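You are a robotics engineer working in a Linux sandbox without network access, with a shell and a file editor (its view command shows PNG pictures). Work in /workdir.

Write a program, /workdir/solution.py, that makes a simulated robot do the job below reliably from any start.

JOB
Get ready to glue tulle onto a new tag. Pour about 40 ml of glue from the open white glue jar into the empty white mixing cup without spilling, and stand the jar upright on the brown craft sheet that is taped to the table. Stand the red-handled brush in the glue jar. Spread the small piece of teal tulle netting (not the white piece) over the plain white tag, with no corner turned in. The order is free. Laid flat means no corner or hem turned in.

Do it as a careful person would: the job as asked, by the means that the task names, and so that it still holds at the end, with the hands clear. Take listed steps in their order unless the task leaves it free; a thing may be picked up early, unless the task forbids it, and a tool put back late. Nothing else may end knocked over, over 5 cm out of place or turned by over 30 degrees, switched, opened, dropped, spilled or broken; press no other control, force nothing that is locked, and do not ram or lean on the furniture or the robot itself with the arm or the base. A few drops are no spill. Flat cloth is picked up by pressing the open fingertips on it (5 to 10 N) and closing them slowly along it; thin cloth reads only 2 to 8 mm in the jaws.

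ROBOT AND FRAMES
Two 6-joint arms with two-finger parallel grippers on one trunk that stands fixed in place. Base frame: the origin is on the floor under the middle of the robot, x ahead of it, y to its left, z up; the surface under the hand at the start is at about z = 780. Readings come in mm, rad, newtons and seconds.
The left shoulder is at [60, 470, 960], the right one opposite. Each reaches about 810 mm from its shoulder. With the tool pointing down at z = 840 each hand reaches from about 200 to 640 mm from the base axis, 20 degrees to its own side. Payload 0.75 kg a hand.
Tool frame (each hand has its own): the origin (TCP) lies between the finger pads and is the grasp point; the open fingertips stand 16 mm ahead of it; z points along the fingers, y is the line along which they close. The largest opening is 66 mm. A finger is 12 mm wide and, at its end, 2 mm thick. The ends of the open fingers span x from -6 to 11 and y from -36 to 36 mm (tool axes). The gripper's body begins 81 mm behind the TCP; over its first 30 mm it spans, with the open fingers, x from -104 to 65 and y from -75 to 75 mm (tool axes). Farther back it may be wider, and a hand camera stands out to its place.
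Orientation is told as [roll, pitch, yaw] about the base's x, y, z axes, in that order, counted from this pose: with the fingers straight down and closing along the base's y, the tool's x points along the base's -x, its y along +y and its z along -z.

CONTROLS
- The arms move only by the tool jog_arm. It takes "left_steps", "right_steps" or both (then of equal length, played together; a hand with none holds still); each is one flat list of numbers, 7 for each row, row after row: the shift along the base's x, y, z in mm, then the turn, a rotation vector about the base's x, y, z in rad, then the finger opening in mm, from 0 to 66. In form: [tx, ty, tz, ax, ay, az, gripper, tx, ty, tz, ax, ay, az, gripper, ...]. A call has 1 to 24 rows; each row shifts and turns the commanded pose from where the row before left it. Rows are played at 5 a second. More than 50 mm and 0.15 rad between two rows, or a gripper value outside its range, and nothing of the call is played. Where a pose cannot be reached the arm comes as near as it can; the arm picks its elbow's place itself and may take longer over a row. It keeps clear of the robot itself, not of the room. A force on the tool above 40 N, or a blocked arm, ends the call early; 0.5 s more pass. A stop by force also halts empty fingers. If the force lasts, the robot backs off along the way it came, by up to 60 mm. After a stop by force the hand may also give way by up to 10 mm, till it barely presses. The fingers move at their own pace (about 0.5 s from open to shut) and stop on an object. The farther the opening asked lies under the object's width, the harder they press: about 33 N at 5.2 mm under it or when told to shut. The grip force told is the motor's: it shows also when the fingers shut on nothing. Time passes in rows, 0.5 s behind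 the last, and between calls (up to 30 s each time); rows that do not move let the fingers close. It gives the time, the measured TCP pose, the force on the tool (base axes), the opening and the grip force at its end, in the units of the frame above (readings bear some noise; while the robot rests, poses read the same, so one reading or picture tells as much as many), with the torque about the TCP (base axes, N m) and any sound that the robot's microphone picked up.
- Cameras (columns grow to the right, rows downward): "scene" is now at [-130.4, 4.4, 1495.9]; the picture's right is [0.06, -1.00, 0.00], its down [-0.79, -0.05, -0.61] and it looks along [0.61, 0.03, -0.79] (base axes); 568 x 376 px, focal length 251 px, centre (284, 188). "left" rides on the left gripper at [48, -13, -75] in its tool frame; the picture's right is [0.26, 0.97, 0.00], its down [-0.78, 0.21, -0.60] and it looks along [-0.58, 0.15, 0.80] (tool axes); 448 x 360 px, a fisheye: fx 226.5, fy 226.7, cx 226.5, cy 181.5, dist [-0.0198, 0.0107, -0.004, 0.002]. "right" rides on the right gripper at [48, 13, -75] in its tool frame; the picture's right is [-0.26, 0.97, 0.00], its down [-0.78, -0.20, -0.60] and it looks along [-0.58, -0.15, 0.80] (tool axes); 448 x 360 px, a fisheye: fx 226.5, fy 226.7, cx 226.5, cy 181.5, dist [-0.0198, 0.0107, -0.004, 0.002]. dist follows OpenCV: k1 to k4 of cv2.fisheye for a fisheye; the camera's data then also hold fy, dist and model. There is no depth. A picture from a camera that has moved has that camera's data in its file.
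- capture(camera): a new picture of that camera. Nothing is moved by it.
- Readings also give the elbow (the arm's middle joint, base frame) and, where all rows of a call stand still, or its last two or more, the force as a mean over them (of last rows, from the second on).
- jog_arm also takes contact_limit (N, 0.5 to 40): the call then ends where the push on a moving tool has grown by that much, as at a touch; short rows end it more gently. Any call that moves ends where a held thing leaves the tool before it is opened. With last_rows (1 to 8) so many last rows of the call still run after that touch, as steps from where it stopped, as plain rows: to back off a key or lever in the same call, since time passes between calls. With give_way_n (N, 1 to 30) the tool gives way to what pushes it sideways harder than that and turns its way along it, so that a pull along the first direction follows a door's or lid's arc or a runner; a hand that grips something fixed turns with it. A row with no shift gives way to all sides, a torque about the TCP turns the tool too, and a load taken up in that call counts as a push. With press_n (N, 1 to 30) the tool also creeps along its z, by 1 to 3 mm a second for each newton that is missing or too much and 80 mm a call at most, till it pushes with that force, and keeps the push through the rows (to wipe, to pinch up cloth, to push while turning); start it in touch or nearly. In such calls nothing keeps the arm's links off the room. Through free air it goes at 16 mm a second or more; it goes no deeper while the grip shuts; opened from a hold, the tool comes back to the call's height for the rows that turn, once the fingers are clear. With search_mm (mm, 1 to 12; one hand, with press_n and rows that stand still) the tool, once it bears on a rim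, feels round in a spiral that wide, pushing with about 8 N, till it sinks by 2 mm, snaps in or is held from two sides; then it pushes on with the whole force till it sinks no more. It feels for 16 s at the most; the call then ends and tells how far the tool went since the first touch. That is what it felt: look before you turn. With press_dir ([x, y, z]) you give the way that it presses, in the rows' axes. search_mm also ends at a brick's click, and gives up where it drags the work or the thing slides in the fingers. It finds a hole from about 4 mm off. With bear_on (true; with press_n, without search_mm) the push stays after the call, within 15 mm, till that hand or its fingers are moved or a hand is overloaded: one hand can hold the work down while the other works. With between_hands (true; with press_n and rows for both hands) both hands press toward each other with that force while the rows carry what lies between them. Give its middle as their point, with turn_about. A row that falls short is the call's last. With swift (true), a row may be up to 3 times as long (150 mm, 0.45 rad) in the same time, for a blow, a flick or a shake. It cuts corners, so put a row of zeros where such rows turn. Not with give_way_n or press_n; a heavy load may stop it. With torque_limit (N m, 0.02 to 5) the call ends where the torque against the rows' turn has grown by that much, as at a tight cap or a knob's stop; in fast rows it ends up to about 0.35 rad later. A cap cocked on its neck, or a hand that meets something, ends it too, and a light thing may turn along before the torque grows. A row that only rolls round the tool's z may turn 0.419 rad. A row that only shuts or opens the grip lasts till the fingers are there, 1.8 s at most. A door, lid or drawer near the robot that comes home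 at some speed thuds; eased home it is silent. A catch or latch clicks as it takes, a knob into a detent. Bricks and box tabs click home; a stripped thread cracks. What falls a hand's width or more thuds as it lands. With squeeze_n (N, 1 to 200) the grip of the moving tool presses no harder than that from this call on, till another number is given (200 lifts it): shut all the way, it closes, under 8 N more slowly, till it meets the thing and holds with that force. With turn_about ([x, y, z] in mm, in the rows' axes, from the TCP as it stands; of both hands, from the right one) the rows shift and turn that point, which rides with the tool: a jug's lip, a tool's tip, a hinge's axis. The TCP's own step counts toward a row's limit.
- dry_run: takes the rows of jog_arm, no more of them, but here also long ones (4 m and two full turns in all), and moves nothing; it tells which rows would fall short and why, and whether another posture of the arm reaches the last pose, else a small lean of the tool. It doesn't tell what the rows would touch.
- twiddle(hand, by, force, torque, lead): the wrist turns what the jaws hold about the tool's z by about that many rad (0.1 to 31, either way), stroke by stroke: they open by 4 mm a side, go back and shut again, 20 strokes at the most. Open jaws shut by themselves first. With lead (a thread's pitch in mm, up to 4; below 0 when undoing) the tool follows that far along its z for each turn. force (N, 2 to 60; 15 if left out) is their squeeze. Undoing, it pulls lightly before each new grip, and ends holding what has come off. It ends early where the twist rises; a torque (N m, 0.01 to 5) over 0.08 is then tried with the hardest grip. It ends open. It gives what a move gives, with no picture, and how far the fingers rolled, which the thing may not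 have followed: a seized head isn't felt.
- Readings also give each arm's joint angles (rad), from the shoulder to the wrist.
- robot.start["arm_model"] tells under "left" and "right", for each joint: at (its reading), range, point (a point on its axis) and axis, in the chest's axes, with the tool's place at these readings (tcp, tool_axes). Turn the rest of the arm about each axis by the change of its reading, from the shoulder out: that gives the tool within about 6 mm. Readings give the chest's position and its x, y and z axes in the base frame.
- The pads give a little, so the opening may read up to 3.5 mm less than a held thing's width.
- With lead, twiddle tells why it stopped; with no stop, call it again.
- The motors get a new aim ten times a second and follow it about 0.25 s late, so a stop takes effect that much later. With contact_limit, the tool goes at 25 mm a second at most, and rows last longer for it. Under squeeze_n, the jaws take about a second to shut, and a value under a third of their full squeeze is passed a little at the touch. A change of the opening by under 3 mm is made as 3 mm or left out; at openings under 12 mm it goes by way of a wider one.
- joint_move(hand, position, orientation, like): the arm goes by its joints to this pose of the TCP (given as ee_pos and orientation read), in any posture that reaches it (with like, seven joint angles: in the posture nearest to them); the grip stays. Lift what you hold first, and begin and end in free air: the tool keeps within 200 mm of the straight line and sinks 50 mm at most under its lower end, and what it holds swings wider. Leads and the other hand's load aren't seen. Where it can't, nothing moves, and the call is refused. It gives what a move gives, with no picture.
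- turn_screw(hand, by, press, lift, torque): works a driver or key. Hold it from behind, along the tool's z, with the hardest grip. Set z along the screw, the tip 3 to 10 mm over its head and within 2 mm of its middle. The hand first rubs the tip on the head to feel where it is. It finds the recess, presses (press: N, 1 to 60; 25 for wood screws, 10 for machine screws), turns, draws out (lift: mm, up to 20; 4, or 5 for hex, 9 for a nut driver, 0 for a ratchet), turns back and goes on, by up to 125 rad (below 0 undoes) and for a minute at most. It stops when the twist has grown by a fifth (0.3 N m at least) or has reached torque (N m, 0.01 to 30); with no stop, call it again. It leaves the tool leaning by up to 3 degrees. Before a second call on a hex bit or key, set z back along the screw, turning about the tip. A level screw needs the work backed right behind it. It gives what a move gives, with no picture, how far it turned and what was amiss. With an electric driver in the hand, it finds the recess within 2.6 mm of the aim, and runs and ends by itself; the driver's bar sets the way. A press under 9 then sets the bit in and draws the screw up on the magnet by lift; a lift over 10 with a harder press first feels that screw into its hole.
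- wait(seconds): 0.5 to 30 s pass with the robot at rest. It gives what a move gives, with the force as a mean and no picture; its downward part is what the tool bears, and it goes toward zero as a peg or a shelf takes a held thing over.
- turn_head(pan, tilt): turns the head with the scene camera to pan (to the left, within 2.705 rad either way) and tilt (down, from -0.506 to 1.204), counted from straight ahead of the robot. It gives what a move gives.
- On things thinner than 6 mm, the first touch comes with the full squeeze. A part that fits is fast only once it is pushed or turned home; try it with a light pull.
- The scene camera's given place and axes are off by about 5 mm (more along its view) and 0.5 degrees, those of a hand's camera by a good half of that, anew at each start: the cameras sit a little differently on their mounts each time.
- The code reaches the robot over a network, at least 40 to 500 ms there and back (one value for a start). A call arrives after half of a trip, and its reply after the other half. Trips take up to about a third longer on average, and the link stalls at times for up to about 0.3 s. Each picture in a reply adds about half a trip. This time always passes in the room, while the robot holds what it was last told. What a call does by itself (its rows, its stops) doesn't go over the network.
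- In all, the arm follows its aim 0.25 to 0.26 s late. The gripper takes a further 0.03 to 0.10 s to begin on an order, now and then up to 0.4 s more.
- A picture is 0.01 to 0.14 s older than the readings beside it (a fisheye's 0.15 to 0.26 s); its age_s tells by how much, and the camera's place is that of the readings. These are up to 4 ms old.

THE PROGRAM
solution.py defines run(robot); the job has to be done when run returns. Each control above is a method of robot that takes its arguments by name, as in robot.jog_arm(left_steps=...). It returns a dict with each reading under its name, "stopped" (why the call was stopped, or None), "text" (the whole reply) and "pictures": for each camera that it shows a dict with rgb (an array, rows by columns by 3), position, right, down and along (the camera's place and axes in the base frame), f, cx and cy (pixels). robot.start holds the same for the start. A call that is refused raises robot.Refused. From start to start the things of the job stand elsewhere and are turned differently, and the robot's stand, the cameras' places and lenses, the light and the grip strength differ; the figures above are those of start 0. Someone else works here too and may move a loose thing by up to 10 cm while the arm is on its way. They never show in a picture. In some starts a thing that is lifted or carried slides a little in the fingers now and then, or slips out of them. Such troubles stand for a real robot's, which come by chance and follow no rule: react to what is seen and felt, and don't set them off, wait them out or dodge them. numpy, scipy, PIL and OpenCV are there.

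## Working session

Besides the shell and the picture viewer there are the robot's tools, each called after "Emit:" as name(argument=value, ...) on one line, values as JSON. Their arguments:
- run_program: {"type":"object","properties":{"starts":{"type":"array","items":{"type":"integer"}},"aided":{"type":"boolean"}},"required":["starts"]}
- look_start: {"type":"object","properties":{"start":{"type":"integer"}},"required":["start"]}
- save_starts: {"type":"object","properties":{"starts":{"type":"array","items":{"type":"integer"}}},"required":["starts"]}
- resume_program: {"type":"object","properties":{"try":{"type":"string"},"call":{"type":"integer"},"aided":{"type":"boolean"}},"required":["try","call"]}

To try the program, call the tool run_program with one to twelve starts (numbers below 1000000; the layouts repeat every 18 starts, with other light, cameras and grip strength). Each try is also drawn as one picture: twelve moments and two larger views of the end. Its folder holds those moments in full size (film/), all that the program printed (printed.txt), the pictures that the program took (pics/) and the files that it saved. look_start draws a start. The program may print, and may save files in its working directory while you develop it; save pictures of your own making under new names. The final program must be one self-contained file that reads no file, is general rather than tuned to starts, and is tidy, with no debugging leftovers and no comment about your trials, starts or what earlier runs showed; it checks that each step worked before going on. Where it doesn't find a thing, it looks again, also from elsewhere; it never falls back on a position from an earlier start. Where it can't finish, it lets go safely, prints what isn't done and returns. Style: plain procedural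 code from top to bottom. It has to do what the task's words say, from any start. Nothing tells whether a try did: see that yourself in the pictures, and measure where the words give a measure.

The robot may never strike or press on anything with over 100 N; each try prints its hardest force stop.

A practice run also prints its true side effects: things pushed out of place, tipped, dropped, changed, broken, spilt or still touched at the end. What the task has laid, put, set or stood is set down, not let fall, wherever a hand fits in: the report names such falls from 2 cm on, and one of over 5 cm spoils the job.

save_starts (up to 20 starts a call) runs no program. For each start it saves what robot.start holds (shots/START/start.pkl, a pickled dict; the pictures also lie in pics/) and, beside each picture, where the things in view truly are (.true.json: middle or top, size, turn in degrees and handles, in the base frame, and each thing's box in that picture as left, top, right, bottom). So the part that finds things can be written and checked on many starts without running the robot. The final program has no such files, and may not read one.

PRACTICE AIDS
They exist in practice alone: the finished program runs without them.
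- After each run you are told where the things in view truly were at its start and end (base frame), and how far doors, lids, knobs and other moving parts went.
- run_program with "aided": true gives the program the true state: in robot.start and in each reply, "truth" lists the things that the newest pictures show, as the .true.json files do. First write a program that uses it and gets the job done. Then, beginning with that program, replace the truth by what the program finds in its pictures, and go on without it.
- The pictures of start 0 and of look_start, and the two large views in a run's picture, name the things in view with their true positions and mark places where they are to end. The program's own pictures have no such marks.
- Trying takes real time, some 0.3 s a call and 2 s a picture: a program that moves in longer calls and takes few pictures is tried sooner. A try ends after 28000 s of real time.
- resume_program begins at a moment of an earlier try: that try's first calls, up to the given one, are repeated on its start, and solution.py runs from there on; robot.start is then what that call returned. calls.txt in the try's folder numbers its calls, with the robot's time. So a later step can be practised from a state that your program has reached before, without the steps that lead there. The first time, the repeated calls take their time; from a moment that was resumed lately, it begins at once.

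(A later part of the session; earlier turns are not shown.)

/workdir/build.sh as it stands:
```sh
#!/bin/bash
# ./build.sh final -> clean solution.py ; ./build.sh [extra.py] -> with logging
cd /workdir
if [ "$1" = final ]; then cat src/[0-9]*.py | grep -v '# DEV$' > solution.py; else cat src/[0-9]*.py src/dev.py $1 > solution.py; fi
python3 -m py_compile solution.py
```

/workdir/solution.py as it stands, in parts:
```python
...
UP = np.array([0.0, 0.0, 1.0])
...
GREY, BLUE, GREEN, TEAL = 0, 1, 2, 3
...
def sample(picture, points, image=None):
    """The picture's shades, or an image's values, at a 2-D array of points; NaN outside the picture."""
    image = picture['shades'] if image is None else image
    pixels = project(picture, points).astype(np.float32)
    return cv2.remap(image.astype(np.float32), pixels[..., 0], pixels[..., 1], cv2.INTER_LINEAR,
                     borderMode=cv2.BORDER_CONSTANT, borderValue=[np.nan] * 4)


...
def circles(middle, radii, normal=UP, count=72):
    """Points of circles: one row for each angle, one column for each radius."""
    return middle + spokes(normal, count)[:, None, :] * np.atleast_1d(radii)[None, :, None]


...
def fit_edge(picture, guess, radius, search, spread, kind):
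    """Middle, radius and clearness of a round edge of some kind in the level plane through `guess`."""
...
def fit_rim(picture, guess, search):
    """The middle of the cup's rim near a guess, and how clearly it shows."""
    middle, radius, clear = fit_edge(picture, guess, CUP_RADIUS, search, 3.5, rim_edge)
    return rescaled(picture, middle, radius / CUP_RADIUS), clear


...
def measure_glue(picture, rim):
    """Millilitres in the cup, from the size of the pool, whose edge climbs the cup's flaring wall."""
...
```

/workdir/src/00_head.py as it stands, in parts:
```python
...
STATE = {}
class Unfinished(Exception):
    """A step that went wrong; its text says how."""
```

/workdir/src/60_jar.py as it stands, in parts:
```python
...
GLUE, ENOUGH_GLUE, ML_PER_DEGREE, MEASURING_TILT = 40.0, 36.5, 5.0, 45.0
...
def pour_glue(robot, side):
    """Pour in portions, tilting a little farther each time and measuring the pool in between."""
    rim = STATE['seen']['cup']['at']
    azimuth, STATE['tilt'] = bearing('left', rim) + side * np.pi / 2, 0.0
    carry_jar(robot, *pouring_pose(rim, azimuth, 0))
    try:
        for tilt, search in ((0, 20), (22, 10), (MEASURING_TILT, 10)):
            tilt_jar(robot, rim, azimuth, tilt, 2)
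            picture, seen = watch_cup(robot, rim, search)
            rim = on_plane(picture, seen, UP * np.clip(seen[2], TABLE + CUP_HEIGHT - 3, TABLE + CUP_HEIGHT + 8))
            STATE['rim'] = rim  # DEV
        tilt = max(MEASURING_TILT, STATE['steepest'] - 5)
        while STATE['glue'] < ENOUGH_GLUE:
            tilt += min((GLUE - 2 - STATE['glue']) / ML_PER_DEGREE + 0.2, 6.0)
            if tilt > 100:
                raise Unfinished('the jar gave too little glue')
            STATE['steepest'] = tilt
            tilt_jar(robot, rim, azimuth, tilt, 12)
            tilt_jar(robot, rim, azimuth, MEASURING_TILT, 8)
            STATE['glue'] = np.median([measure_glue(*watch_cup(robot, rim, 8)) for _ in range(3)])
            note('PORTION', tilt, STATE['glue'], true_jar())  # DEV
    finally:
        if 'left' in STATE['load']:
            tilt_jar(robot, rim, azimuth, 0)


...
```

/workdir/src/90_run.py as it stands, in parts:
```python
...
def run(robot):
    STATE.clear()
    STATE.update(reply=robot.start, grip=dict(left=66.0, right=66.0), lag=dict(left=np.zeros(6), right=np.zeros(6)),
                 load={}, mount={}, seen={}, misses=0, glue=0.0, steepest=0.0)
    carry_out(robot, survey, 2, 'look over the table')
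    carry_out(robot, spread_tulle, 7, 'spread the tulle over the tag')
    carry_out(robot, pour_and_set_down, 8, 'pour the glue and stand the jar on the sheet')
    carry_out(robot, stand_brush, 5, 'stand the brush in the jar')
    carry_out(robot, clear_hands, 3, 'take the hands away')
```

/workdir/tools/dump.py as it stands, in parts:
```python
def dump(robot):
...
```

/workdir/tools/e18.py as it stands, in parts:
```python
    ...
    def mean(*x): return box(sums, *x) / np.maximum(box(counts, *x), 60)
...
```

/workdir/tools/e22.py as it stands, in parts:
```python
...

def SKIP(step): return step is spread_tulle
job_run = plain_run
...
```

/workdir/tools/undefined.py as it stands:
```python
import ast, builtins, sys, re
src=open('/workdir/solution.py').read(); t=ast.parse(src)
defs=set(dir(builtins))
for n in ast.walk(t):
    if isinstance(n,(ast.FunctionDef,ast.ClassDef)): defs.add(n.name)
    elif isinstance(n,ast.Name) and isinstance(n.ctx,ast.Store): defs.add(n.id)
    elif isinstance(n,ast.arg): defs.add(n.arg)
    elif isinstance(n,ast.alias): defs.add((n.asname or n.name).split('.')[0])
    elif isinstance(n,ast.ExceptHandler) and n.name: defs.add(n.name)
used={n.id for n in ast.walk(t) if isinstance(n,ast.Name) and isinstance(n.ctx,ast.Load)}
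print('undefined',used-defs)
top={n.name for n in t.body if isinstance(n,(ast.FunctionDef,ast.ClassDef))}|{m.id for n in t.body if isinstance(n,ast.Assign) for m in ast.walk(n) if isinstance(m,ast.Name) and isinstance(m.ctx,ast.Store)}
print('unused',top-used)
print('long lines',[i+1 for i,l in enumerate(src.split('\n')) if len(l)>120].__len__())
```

View /workdir/view/a.png

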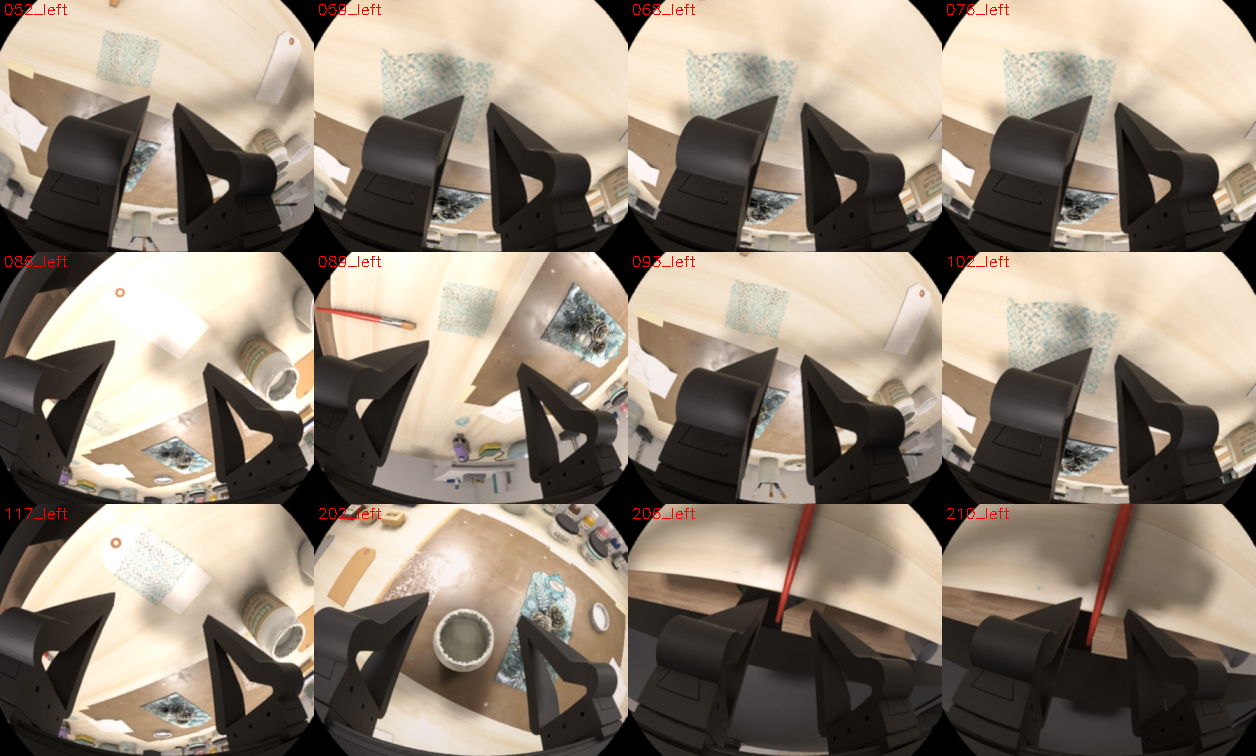

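```bash
cd /workdir && python3 - <<'E'
import re
p='src/60_jar.py'; s=open(p).read()
s=s.replace("        tilt = max(MEASURING_TILT, STATE['steepest'] - 5)\n","        tilt = MEASURING_TILT\n")
s=s.replace("            STATE['steepest'] = tilt\n","")
open(p,'w').write(s)
p='src/90_run.py'; s=open(p).read()
s=s.replace(", glue=0.0, steepest=0.0)",", glue=0.0)")
open(p,'w').write(s)
E
grep -n steepest src/*.py; sed -n 92,122p src/60_jar.py
cat > tools/e24.py <<'E'
plain_watch = watch_cup
DONE = set()
def watch_cup(robot, rim, search):
    limit = 0.8 if int(abs(STATE['sheet'][0]) + abs(STATE['sheet'][1]) * 7 + rim[0]) % 3 else 12
    if STATE['glue'] > limit and 'slid' not in DONE:
        DONE.add('slid'); raise Unfinished('FAKE slide')
    return plain_watch(robot, rim, search)
E
cat tools/e22.py | sed 's/def SKIP(step): return step is spread_tulle/def SKIP(step): return step in (spread_tulle, stand_brush)/' >> tools/e24.py; ./build.sh tools/e24.py
```

```text
    raise Unfinished('the cup was no longer in its place')


def pour_glue(robot, side):
    """Pour in portions, tilting a little farther each time and measuring the pool in between."""
    rim = STATE['seen']['cup']['at']
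    azimuth, STATE['tilt'] = bearing('left', rim) + side * np.pi / 2, 0.0
    carry_jar(robot, *pouring_pose(rim, azimuth, 0))
    try:
        for tilt, search in ((0, 20), (22, 10), (MEASURING_TILT, 10)):
            tilt_jar(robot, rim, azimuth, tilt, 2)
            picture, seen = watch_cup(robot, rim, search)
            rim = on_plane(picture, seen, UP * np.clip(seen[2], TABLE + CUP_HEIGHT - 3, TABLE + CUP_HEIGHT + 8))
            STATE['rim'] = rim  # DEV
        tilt = MEASURING_TILT
        while STATE['glue'] < ENOUGH_GLUE:
            tilt += min((GLUE - 2 - STATE['glue']) / ML_PER_DEGREE + 0.2, 6.0)
            if tilt > 100:
                raise Unfinished('the jar gave too little glue')
            tilt_jar(robot, rim, azimuth, tilt, 12)
            tilt_jar(robot, rim, azimuth, MEASURING_TILT, 8)
            STATE['glue'] = np.median([measure_glue(*watch_cup(robot, rim, 8)) for _ in range(3)])
            note('PORTION', tilt, STATE['glue'], true_jar())  # DEV
    finally:
        if 'left' in STATE['load']:
            tilt_jar(robot, rim, azimuth, 0)


def set_jar_down(robot, spot, axes):
    """Stand the held jar on a place and see that it stands there."""
    mouth = np.r_[spot[:2], TABLE + JAR_HEIGHT]
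```

Emit:
run_program(starts=[144,145,146,147,148,152], aided=true)

```text
start 144: the program ran to its end; ended at 304 s after 170 calls; force stops 0; side effects: cup tipped; spilled 38 ml or g; cup was pushed out of place; cup is still touched; something was spilt; picture: runs/032_start144/film.png
truly, at the start (base frame, mm): glue jar middle [492.0, 261.0, 822.0], turned 80.0 degrees; mixing cup middle [362.0, 340.0, 805.0], turned 40.0 degrees; craft sheet top [740.0, 120.0, 780.0], turned -90.0 degrees; glue brush middle [338.0, -5.0, 785.0], turned -90.0 degrees; tulle piece middle [490.0, -1.0, 783.0], its own corners [[450.0, 30.0, 780.0], [461.0, -42.0, 781.0], [530.0, -34.0, 781.0], [518.0, 41.0, 782.0]], 99% lying open; white chipboard tag top [370.0, 116.0, 781.0], turned -138.0 degrees; white chipboard tag middle [370.0, 116.0, 781.0], turned -138.0 degrees
truly, at the end (base frame, mm): glue jar middle [645.0, 234.0, 823.0], turned 71.0 degrees; mixing cup middle [718.0, 344.0, 1141.0], turned 78.0 degrees; craft sheet top [740.0, 120.0, 780.0], turned -90.0 degrees; glue brush middle [338.0, -5.0, 785.0], turned -90.0 degrees; tulle piece middle [490.0, -1.0, 783.0], its own corners [[450.0, 30.0, 780.0], [461.0, -42.0, 781.0], [530.0, -34.0, 781.0], [518.0, 41.0, 782.0]], 99% lying open; white chipboard tag top [370.0, 116.0, 781.0], turned -138.0 degrees; tulle piece middle [689.0, 341.0, 782.0], its own corners [[625.0, 390.0, 780.0], [629.0, 286.0, 781.0], [751.0, 287.0, 781.0], [748.0, 398.0, 783.0]], 98% lying open; brown chipboard tag middle [650.0, 480.0, 781.0], turned -87.0 degrees; decorated tag middle [735.0, 99.0, 792.0], turned -87.0 degrees; wide brush middle [1017.0, 286.0, 865.0], turned -12.0 degrees; fine brush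 middle [1022.0, 249.0, 865.0], turned -131.0 degrees; heat tool middle [647.0, -429.0, 805.0], turned -65.0 degrees; brush pot middle [1015.0, 270.0, 830.0], turned -90.0 degrees
The cup holds about 37 ml of glue.

start 145: the program ran to its end; ended at 358 s after 157 calls; force stops 0; side effects: cup tipped; spilled 36 ml or g; cup was pushed out of place; cup is still touched; something was spilt; picture: runs/032_start145/film.png
truly, at the start (base frame, mm): glue jar middle [459.0, 446.0, 822.0], turned -43.0 degrees; mixing cup middle [308.0, 271.0, 805.0], turned -146.0 degrees; craft sheet top [690.0, 70.0, 780.0], turned -90.0 degrees; glue brush middle [288.0, -55.0, 785.0], turned -90.0 degrees; tulle piece middle [440.0, -51.0, 783.0], its own corners [[400.0, -20.0, 780.0], [411.0, -92.0, 781.0], [480.0, -84.0, 781.0], [468.0, -9.0, 782.0]], 99% lying open; white chipboard tag top [448.0, 129.0, 781.0], turned -145.0 degrees; heat tool switch middle [602.0, -490.0, 834.0], slid to 0.0 (shut 0.0, open 10.0); heat tool middle [597.0, -479.0, 805.0], turned -65.0 degrees; white chipboard tag middle [448.0, 129.0, 781.0], turned -145.0 degrees; sponge middle [715.0, -480.0, 796.0]; brown chipboard tag middle [600.0, 430.0, 781.0], turned -87.0 degrees; tulle piece middle [638.0, 291.0, 783.0], its own corners [[575.0, 336.0, 781.0], [578.0, 239.0, 781.0], [700.0, 238.0, 781.0], [697.0, 345.0, 782.0]], 92% lying open; paper towel middle [639.0, -199.0, 782.0], its own corners [[611.0, -116.0, 782.0], [561.0, -238.0, 781.0], [668.0, -282.0, 780.0], [718.0, -160.0, 781.0]], 100% lying open
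truly, at the end (base frame, mm): glue jar middle [588.0, 192.0, 823.0], turned -50.0 degrees; mixing cup middle [690.0, 354.0, 1156.0], turned -97.0 degrees; craft sheet top [690.0, 70.0, 780.0], turned -90.0 degrees; glue brush middle [288.0, -55.0, 785.0], turned -90.0 degrees; tulle piece middle [440.0, -51.0, 783.0], its own corners [[400.0, -20.0, 780.0], [411.0, -92.0, 781.0], [480.0, -84.0, 781.0], [468.0, -9.0, 782.0]], 99% lying open; white chipboard tag top [448.0, 129.0, 781.0], turned -145.0 degrees; tulle piece middle [638.0, 291.0, 783.0], its own corners [[575.0, 336.0, 781.0], [578.0, 239.0, 781.0], [700.0, 237.0, 781.0], [697.0, 345.0, 780.0]], 93% lying open; dream stamp middle [750.0, 435.0, 793.0], turned -84.0 degrees; brown chipboard tag middle [600.0, 430.0, 781.0], turned -87.0 degrees; heat tool middle [597.0, -479.0, 805.0], turned -65.0 degrees; wide brush middle [967.0, 236.0, 865.0], turned -12.0 degrees; navy ink pad lid middle [845.0, 470.0, 794.0], turned -90.0 degrees; fine brush middle [972.0, 199.0, 865.0], turned -131.0 degrees; decorated tag middle [685.0, 49.0, 792.0], turned -87.0 degrees
truly, parts that move: heat tool switch slides from 0 (shut) to 10 (open) mm: 0 at the start, 0 to 0 on the way, 0 at the end
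The cup holds about 37 ml of glue.

start 146: the program ran to its end; ended at 368 s after 157 calls; force stops 0; side effects: cup tipped; spilled 42 ml or g; cup was pushed out of place; cup is still touched; something was spilt; picture: runs/032_start146/film.png
truly, at the start (base frame, mm): glue jar middle [502.0, 291.0, 822.0], turned -167.0 degrees; mixing cup middle [491.0, 174.0, 805.0], turned 109.0 degrees; craft sheet top [740.0, 70.0, 780.0], turned -90.0 degrees; glue brush middle [338.0, -55.0, 785.0], turned -90.0 degrees; tulle piece middle [490.0, -51.0, 783.0], its own corners [[450.0, -20.0, 780.0], [461.0, -92.0, 781.0], [530.0, -84.0, 781.0], [518.0, -9.0, 782.0]], 99% lying open; white chipboard tag top [451.0, 74.0, 781.0], turned -76.0 degrees; white chipboard tag middle [451.0, 74.0, 781.0], turned -76.0 degrees
truly, at the end (base frame, mm): glue jar middle [633.0, 165.0, 823.0], turned -154.0 degrees; mixing cup middle [686.0, 317.0, 1156.0], turned 19.0 degrees; craft sheet top [740.0, 70.0, 780.0], turned -90.0 degrees; glue brush middle [338.0, -55.0, 785.0], turned -90.0 degrees; tulle piece middle [490.0, -51.0, 783.0], its own corners [[450.0, -20.0, 780.0], [461.0, -92.0, 781.0], [530.0, -84.0, 781.0], [518.0, -9.0, 782.0]], 99% lying open; white chipboard tag top [451.0, 74.0, 781.0], turned -76.0 degrees; tulle piece middle [688.0, 288.0, 782.0], its own corners [[625.0, 336.0, 780.0], [628.0, 234.0, 781.0], [751.0, 234.0, 781.0], [747.0, 345.0, 780.0]], 96% lying open; brown chipboard tag middle [650.0, 430.0, 781.0], turned -87.0 degrees; decorated tag middle [735.0, 49.0, 792.0], turned -87.0 degrees; heat tool middle [647.0, -479.0, 805.0], turned -65.0 degrees; wide brush middle [1017.0, 236.0, 865.0], turned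 -12.0 degrees
truly, parts that move: heat tool switch slides from 0 (shut) to 10 (open) mm: 0 at the start, 0 to 0 on the way, 0 at the end
The cup holds about 42 ml of glue.

start 147: the program ran to its end; ended at 295 s after 136 calls; force stops 0; side effects: cup tipped; spilled 42 ml or g; cup was pushed out of place; cup is still touched; something was spilt; picture: runs/032_start147/film.png
truly, at the start (base frame, mm): glue jar middle [483.0, 422.0, 822.0], turned -56.0 degrees; mixing cup middle [300.0, 343.0, 805.0], turned -153.0 degrees; craft sheet top [690.0, -30.0, 780.0], turned -90.0 degrees; glue brush middle [288.0, -155.0, 785.0], turned -90.0 degrees; tulle piece middle [440.0, -151.0, 783.0], its own corners [[400.0, -120.0, 780.0], [411.0, -192.0, 781.0], [480.0, -184.0, 781.0], [468.0, -109.0, 782.0]], 99% lying open; white chipboard tag top [353.0, 182.0, 781.0], turned 12.0 degrees; white chipboard tag middle [353.0, 182.0, 781.0], turned 12.0 degrees; brown chipboard tag middle [600.0, 330.0, 781.0], turned -87.0 degrees
truly, at the end (base frame, mm): glue jar middle [577.0, 75.0, 823.0], turned -67.0 degrees; mixing cup middle [699.0, 344.0, 1150.0], turned -90.0 degrees; craft sheet top [690.0, -30.0, 780.0], turned -90.0 degrees; glue brush middle [288.0, -155.0, 785.0], turned -90.0 degrees; tulle piece middle [440.0, -151.0, 783.0], its own corners [[400.0, -120.0, 780.0], [411.0, -192.0, 781.0], [480.0, -184.0, 781.0], [468.0, -109.0, 782.0]], 99% lying open; white chipboard tag top [353.0, 182.0, 781.0], turned 12.0 degrees; dream stamp middle [750.0, 335.0, 793.0], turned -84.0 degrees; brown chipboard tag middle [600.0, 330.0, 781.0], turned -87.0 degrees; thanks stamp middle [740.0, 425.0, 793.0], turned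 -93.0 degrees; tulle piece middle [638.0, 191.0, 783.0], its own corners [[575.0, 236.0, 781.0], [578.0, 138.0, 781.0], [700.0, 138.0, 781.0], [697.0, 245.0, 782.0]], 92% lying open; navy ink pad lid middle [845.0, 370.0, 794.0], turned -90.0 degrees; heat tool middle [597.0, -579.0, 805.0], turned -65.0 degrees; grey chipboard tag middle [600.0, 530.0, 781.0], turned -88.0 degrees; wide brush middle [967.0, 136.0, 865.0], turned -12.0 degrees
truly, parts that move: embosser lever turns from -28 (shut) to 0 (open) degrees: -28 at the start, -28 to -28 on the way, -28 at the end; heat tool switch slides from 0 (shut) to 10 (open) mm: 0 at the start, 0 to 0 on the way, 0 at the end
The cup holds about 42 ml of glue.

start 148: the program ran to its end; ended at 312 s after 135 calls; force stops 0; side effects: cup tipped; spilled 40 ml or g; cup was pushed out of place; cup is still touched; something was spilt; picture: runs/032_start148/film.png
truly, at the start (base frame, mm): glue jar middle [504.0, 298.0, 822.0], turned 94.0 degrees; mixing cup middle [361.0, 402.0, 805.0], turned -118.0 degrees; craft sheet top [740.0, 70.0, 780.0], turned -90.0 degrees; glue brush middle [338.0, -55.0, 785.0], turned -90.0 degrees; tulle piece middle [490.0, -51.0, 783.0], its own corners [[450.0, -20.0, 780.0], [461.0, -92.0, 781.0], [530.0, -84.0, 781.0], [518.0, -9.0, 782.0]], 99% lying open; white chipboard tag top [472.0, 180.0, 781.0], turned 93.0 degrees; white chipboard tag middle [472.0, 180.0, 781.0], turned 93.0 degrees
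truly, at the end (base frame, mm): glue jar middle [632.0, 170.0, 823.0], turned 67.0 degrees; mixing cup middle [700.0, 320.0, 1148.0], turned -110.0 degrees; craft sheet top [740.0, 70.0, 780.0], turned -90.0 degrees; glue brush middle [338.0, -55.0, 785.0], turned -90.0 degrees; tulle piece middle [490.0, -51.0, 783.0], its own corners [[450.0, -20.0, 780.0], [461.0, -92.0, 781.0], [530.0, -84.0, 781.0], [518.0, -9.0, 782.0]], 99% lying open; white chipboard tag top [472.0, 180.0, 781.0], turned 93.0 degrees; tulle piece middle [688.0, 288.0, 782.0], its own corners [[625.0, 336.0, 780.0], [628.0, 235.0, 781.0], [750.0, 235.0, 781.0], [747.0, 345.0, 780.0]], 96% lying open; brown chipboard tag middle [650.0, 430.0, 781.0], turned -87.0 degrees; dream stamp middle [800.0, 435.0, 793.0], turned -84.0 degrees; flat brush middle [994.0, 223.0, 865.0], turned 104.0 degrees; white chipboard tag middle [472.0, 180.0, 781.0], turned 93.0 degrees; decorated tag middle [735.0, 49.0, 792.0], turned -87.0 degrees; wide brush middle [1017.0, 236.0, 865.0], turned -12.0 degrees; heat tool middle [647.0, -479.0, 805.0], turned -65.0 degrees; navy ink pad lid middle [895.0, 470.0, 794.0], turned -90.0 degrees
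The cup holds about 40 ml of glue.

start 152: the program ran to its end; ended at 377 s after 183 calls; force stops 0; side effects: cup tipped; spilled 35 ml or g; cup was pushed out of place; cup is still touched; something was spilt; picture: runs/032_start152/film.png
truly, at the start (base frame, mm): glue jar middle [487.0, 345.0, 822.0], turned 70.0 degrees; mixing cup middle [320.0, 322.0, 805.0], turned -117.0 degrees; craft sheet top [740.0, 120.0, 780.0], turned -90.0 degrees; glue brush middle [338.0, -5.0, 785.0], turned -90.0 degrees; tulle piece middle [490.0, -1.0, 783.0], its own corners [[450.0, 30.0, 780.0], [461.0, -42.0, 781.0], [530.0, -34.0, 781.0], [518.0, 41.0, 782.0]], 99% lying open; white chipboard tag top [419.0, 120.0, 781.0], turned -44.0 degrees; white chipboard tag middle [419.0, 120.0, 781.0], turned -44.0 degrees; brown chipboard tag middle [650.0, 480.0, 781.0], turned -87.0 degrees; tulle piece middle [688.0, 341.0, 783.0], its own corners [[625.0, 386.0, 781.0], [628.0, 288.0, 781.0], [750.0, 288.0, 781.0], [747.0, 395.0, 782.0]], 92% lying open
truly, at the end (base frame, mm): glue jar middle [635.0, 219.0, 823.0], turned 82.0 degrees; mixing cup middle [689.0, 330.0, 1156.0], turned -118.0 degrees; craft sheet top [740.0, 120.0, 780.0], turned -90.0 degrees; glue brush middle [338.0, -5.0, 785.0], turned -90.0 degrees; tulle piece middle [490.0, -1.0, 783.0], its own corners [[450.0, 30.0, 780.0], [461.0, -42.0, 781.0], [530.0, -34.0, 781.0], [518.0, 41.0, 782.0]], 99% lying open; white chipboard tag top [419.0, 120.0, 781.0], turned -44.0 degrees; tulle piece middle [689.0, 341.0, 782.0], its own corners [[625.0, 391.0, 780.0], [629.0, 286.0, 781.0], [751.0, 287.0, 781.0], [748.0, 397.0, 785.0]], 99% lying open; brown chipboard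 tag middle [650.0, 480.0, 781.0], turned -87.0 degrees; decorated tag middle [736.0, 99.0, 792.0], turned -87.0 degrees; heat tool middle [647.0, -429.0, 805.0], turned -65.0 degrees; wide brush middle [1017.0, 286.0, 865.0], turned -12.0 degrees
truly, parts that move: heat tool switch slides from 0 (shut) to 10 (open) mm: 0 at the start, 0 to 0 on the way, 0 at the end
The cup holds about 38 ml of glue.
```

```bash
cd /workdir && for d in runs/032_*; do echo "$(basename $d | sed 's/_start/s/') | $(grep -E 'PORTION|TROUBLE' $d/dev.txt | awk '{ if ($2=="TROUBLE") printf "[%s] ", $0; else printf "%d:%d ", $3,$4}')"; done; ./build.sh final && diff solution.py final_v1.py; python3 tools/undefined.py; grep -nE "note\(|truth|DEV|pickle|open\(" solution.py
```

```text
032s144 | 51:2 57:0 63:9 68:22 [131s#27 TROUBLE Unfinished('FAKE slide')] 48:36 
032s145 | 51:0 57:1 63:9 69:25 [135s#27 TROUBLE Unfinished('FAKE slide')] [189s#35 TROUBLE Unfinished('the jar slipped out of the fingers')] 47:36 
032s146 | 51:16 [112s#18 TROUBLE Unfinished('FAKE slide')] 49:5 55:5 61:4 67:6 73:24 76:35 77:42 
032s147 | 51:1 [93s#18 TROUBLE Unfinished('FAKE slide')] 51:7 57:7 63:20 66:34 67:41 
032s148 | 51:2 [102s#18 TROUBLE Unfinished('FAKE slide')] 51:9 57:7 63:21 66:40 
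032s152 | 51:0 57:6 [107s#22 TROUBLE Unfinished('FAKE slide')] 51:20 54:20 58:19 62:19 66:23 69:28 71:33 72:33 73:33 74:35 75:37 
1126c1126
<         tilt = MEASURING_TILT
---
>         tilt = max(MEASURING_TILT, STATE['steepest'] - 5)
1130a1131
>             STATE['steepest'] = tilt
1383c1384
<                  load={}, mount={}, seen={}, misses=0, glue=0.0)
---
>                  load={}, mount={}, seen={}, misses=0, glue=0.0, steepest=0.0)
undefined set()
unused {'run'}
long lines 0
```

```bash
cd /workdir && cat > tools/empty.py <<'E'
import sys, glob, pickle, numpy as np
from multiprocessing import Pool
exec(open('/workdir/solution.py').read())
def shade(pic):
    logs = np.log(cv2.GaussianBlur(pic['rgb'].astype(np.float32), (0, 0), 0.7) + 10)
    teal = np.log(pic['rgb'].astype(np.float32) + 10) @ np.float32([-0.7, 1.0, -0.3])
    pic['shades'] = np.dstack([logs.mean(2), logs[..., 2] - logs[..., 0], logs[..., 1] - logs[..., 0], teal]); return pic
def one(d):
    try: L = pickle.load(open(d + '/log.pkl', 'rb'))
    except Exception: return d, []
    out = []
    for i, e in enumerate(L):
        if e['tag'].startswith('watch_cup') and e['state'].get('tilt') == 45 and e['state'].get('rim') is not None:
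            pic = shade(dict(e['pic'])); rim, clear = fit_rim(pic, e['state']['rim'], 10)
            if clear < 0.36: continue
            mid, radius, sharp = fit_edge(pic, rim - 34 * UP, 29.5, 2.0, 5.0, pool_edge)
            sh = sample(pic, circles(mid, [radius - 5, radius - 3, radius + 3, radius + 4]))
            floor = sample(pic, circles(rim - 47 * UP, [8, 14, 20]))
            wall = sample(pic, circles(rim - 8 * UP, [36.5]))
            out.append((i, measure_glue(pic, rim), sharp, np.nanmedian(sh[:, 2:, BLUE]) - np.nanmedian(sh[:, :2, BLUE]), np.nanmedian(wall[..., BLUE]) - np.nanmedian(floor[..., BLUE])))
    return d, out
if __name__ == '__main__':
    dirs = sorted(sum([glob.glob(f'/workdir/runs/{r}_start*') for r in ('025', '026', '027', '030', '032')], []))
    with Pool(4) as p: R = p.map(one, dirs)
    pickle.dump(R, open('/workdir/view/empty.pkl', 'wb'))
    first = np.array([o[0][1:] for d, o in R if o]); last = np.array([o[-1][1:] for d, o in R if o])
    np.set_printoptions(precision=3, suppress=True, linewidth=200)
    for name, a in (('empty', first), ('full', last)):
        print(name, len(a)); print(np.percentile(a, [0, 5, 25, 50, 75, 95, 100], axis=0).T)
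    for d, o in R:
        if o and max(x[1] for x in o[:4]) > 10: print(d[-13:], np.array(o[:4]))
E
time python3 tools/empty.py
```

```text
empty 52
[[ 0.     0.     0.     0.196  1.138  2.027 14.228]
 [ 0.272  0.345  0.447  0.495  0.645  0.756  0.792]
 [-0.063 -0.058 -0.023 -0.018 -0.013  0.004  0.013]
 [-0.08  -0.071 -0.047 -0.035 -0.02  -0.002  0.013]]
full 52
[[32.764 36.332 37.693 40.657 41.873 43.981 51.425]
 [ 0.551  0.582  0.619  0.704  0.737  0.782  0.808]
 [-0.015 -0.004  0.01   0.018  0.024  0.038  0.053]
 [-0.088 -0.054 -0.011 -0.001  0.02   0.042  0.061]]
s/027_start74 [[25.     0.     0.543 -0.003  0.005]
 [26.    15.444  0.386  0.001  0.005]
 [27.     0.     0.515 -0.006  0.006]
 [28.     0.     0.517 -0.007  0.005]]
/030_start128 [[16.    14.228  0.398 -0.013 -0.025]
 [17.    10.164  0.425 -0.015 -0.026]
 [18.    13.802  0.416 -0.013 -0.021]
 [19.    13.583  0.428 -0.01  -0.021]]
/032_start146 [[15.     0.     0.469 -0.005  0.013]
 [16.    14.243  0.441  0.008  0.009]
 [17.    16.424  0.447  0.008  0.011]
 [18.    17.948  0.417  0.01   0.012]]
real	0m18.888s
user	0m32.852s
sys	0m1.123s
```

```bash
cd /workdir && cp solution.py final_v2.py; python3 -c "
print([(s, s % 18) for s in (5004, 20413, 31340, 47109, 58216, 69017, 70494, 81205, 92348, 103419, 214210, 325091)])"; python3 -c "
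import ast; t=ast.parse(open('/workdir/solution.py').read()); print([n.name for n in t.body if isinstance(n, ast.FunctionDef)][-3:])"
```

```text
[(5004, 0), (20413, 1), (31340, 2), (47109, 3), (58216, 4), (69017, 5), (70494, 6), (81205, 7), (92348, 8), (103419, 9), (214210, 10), (325091, 11)]
['clear_hands', 'carry_out', 'run']
```

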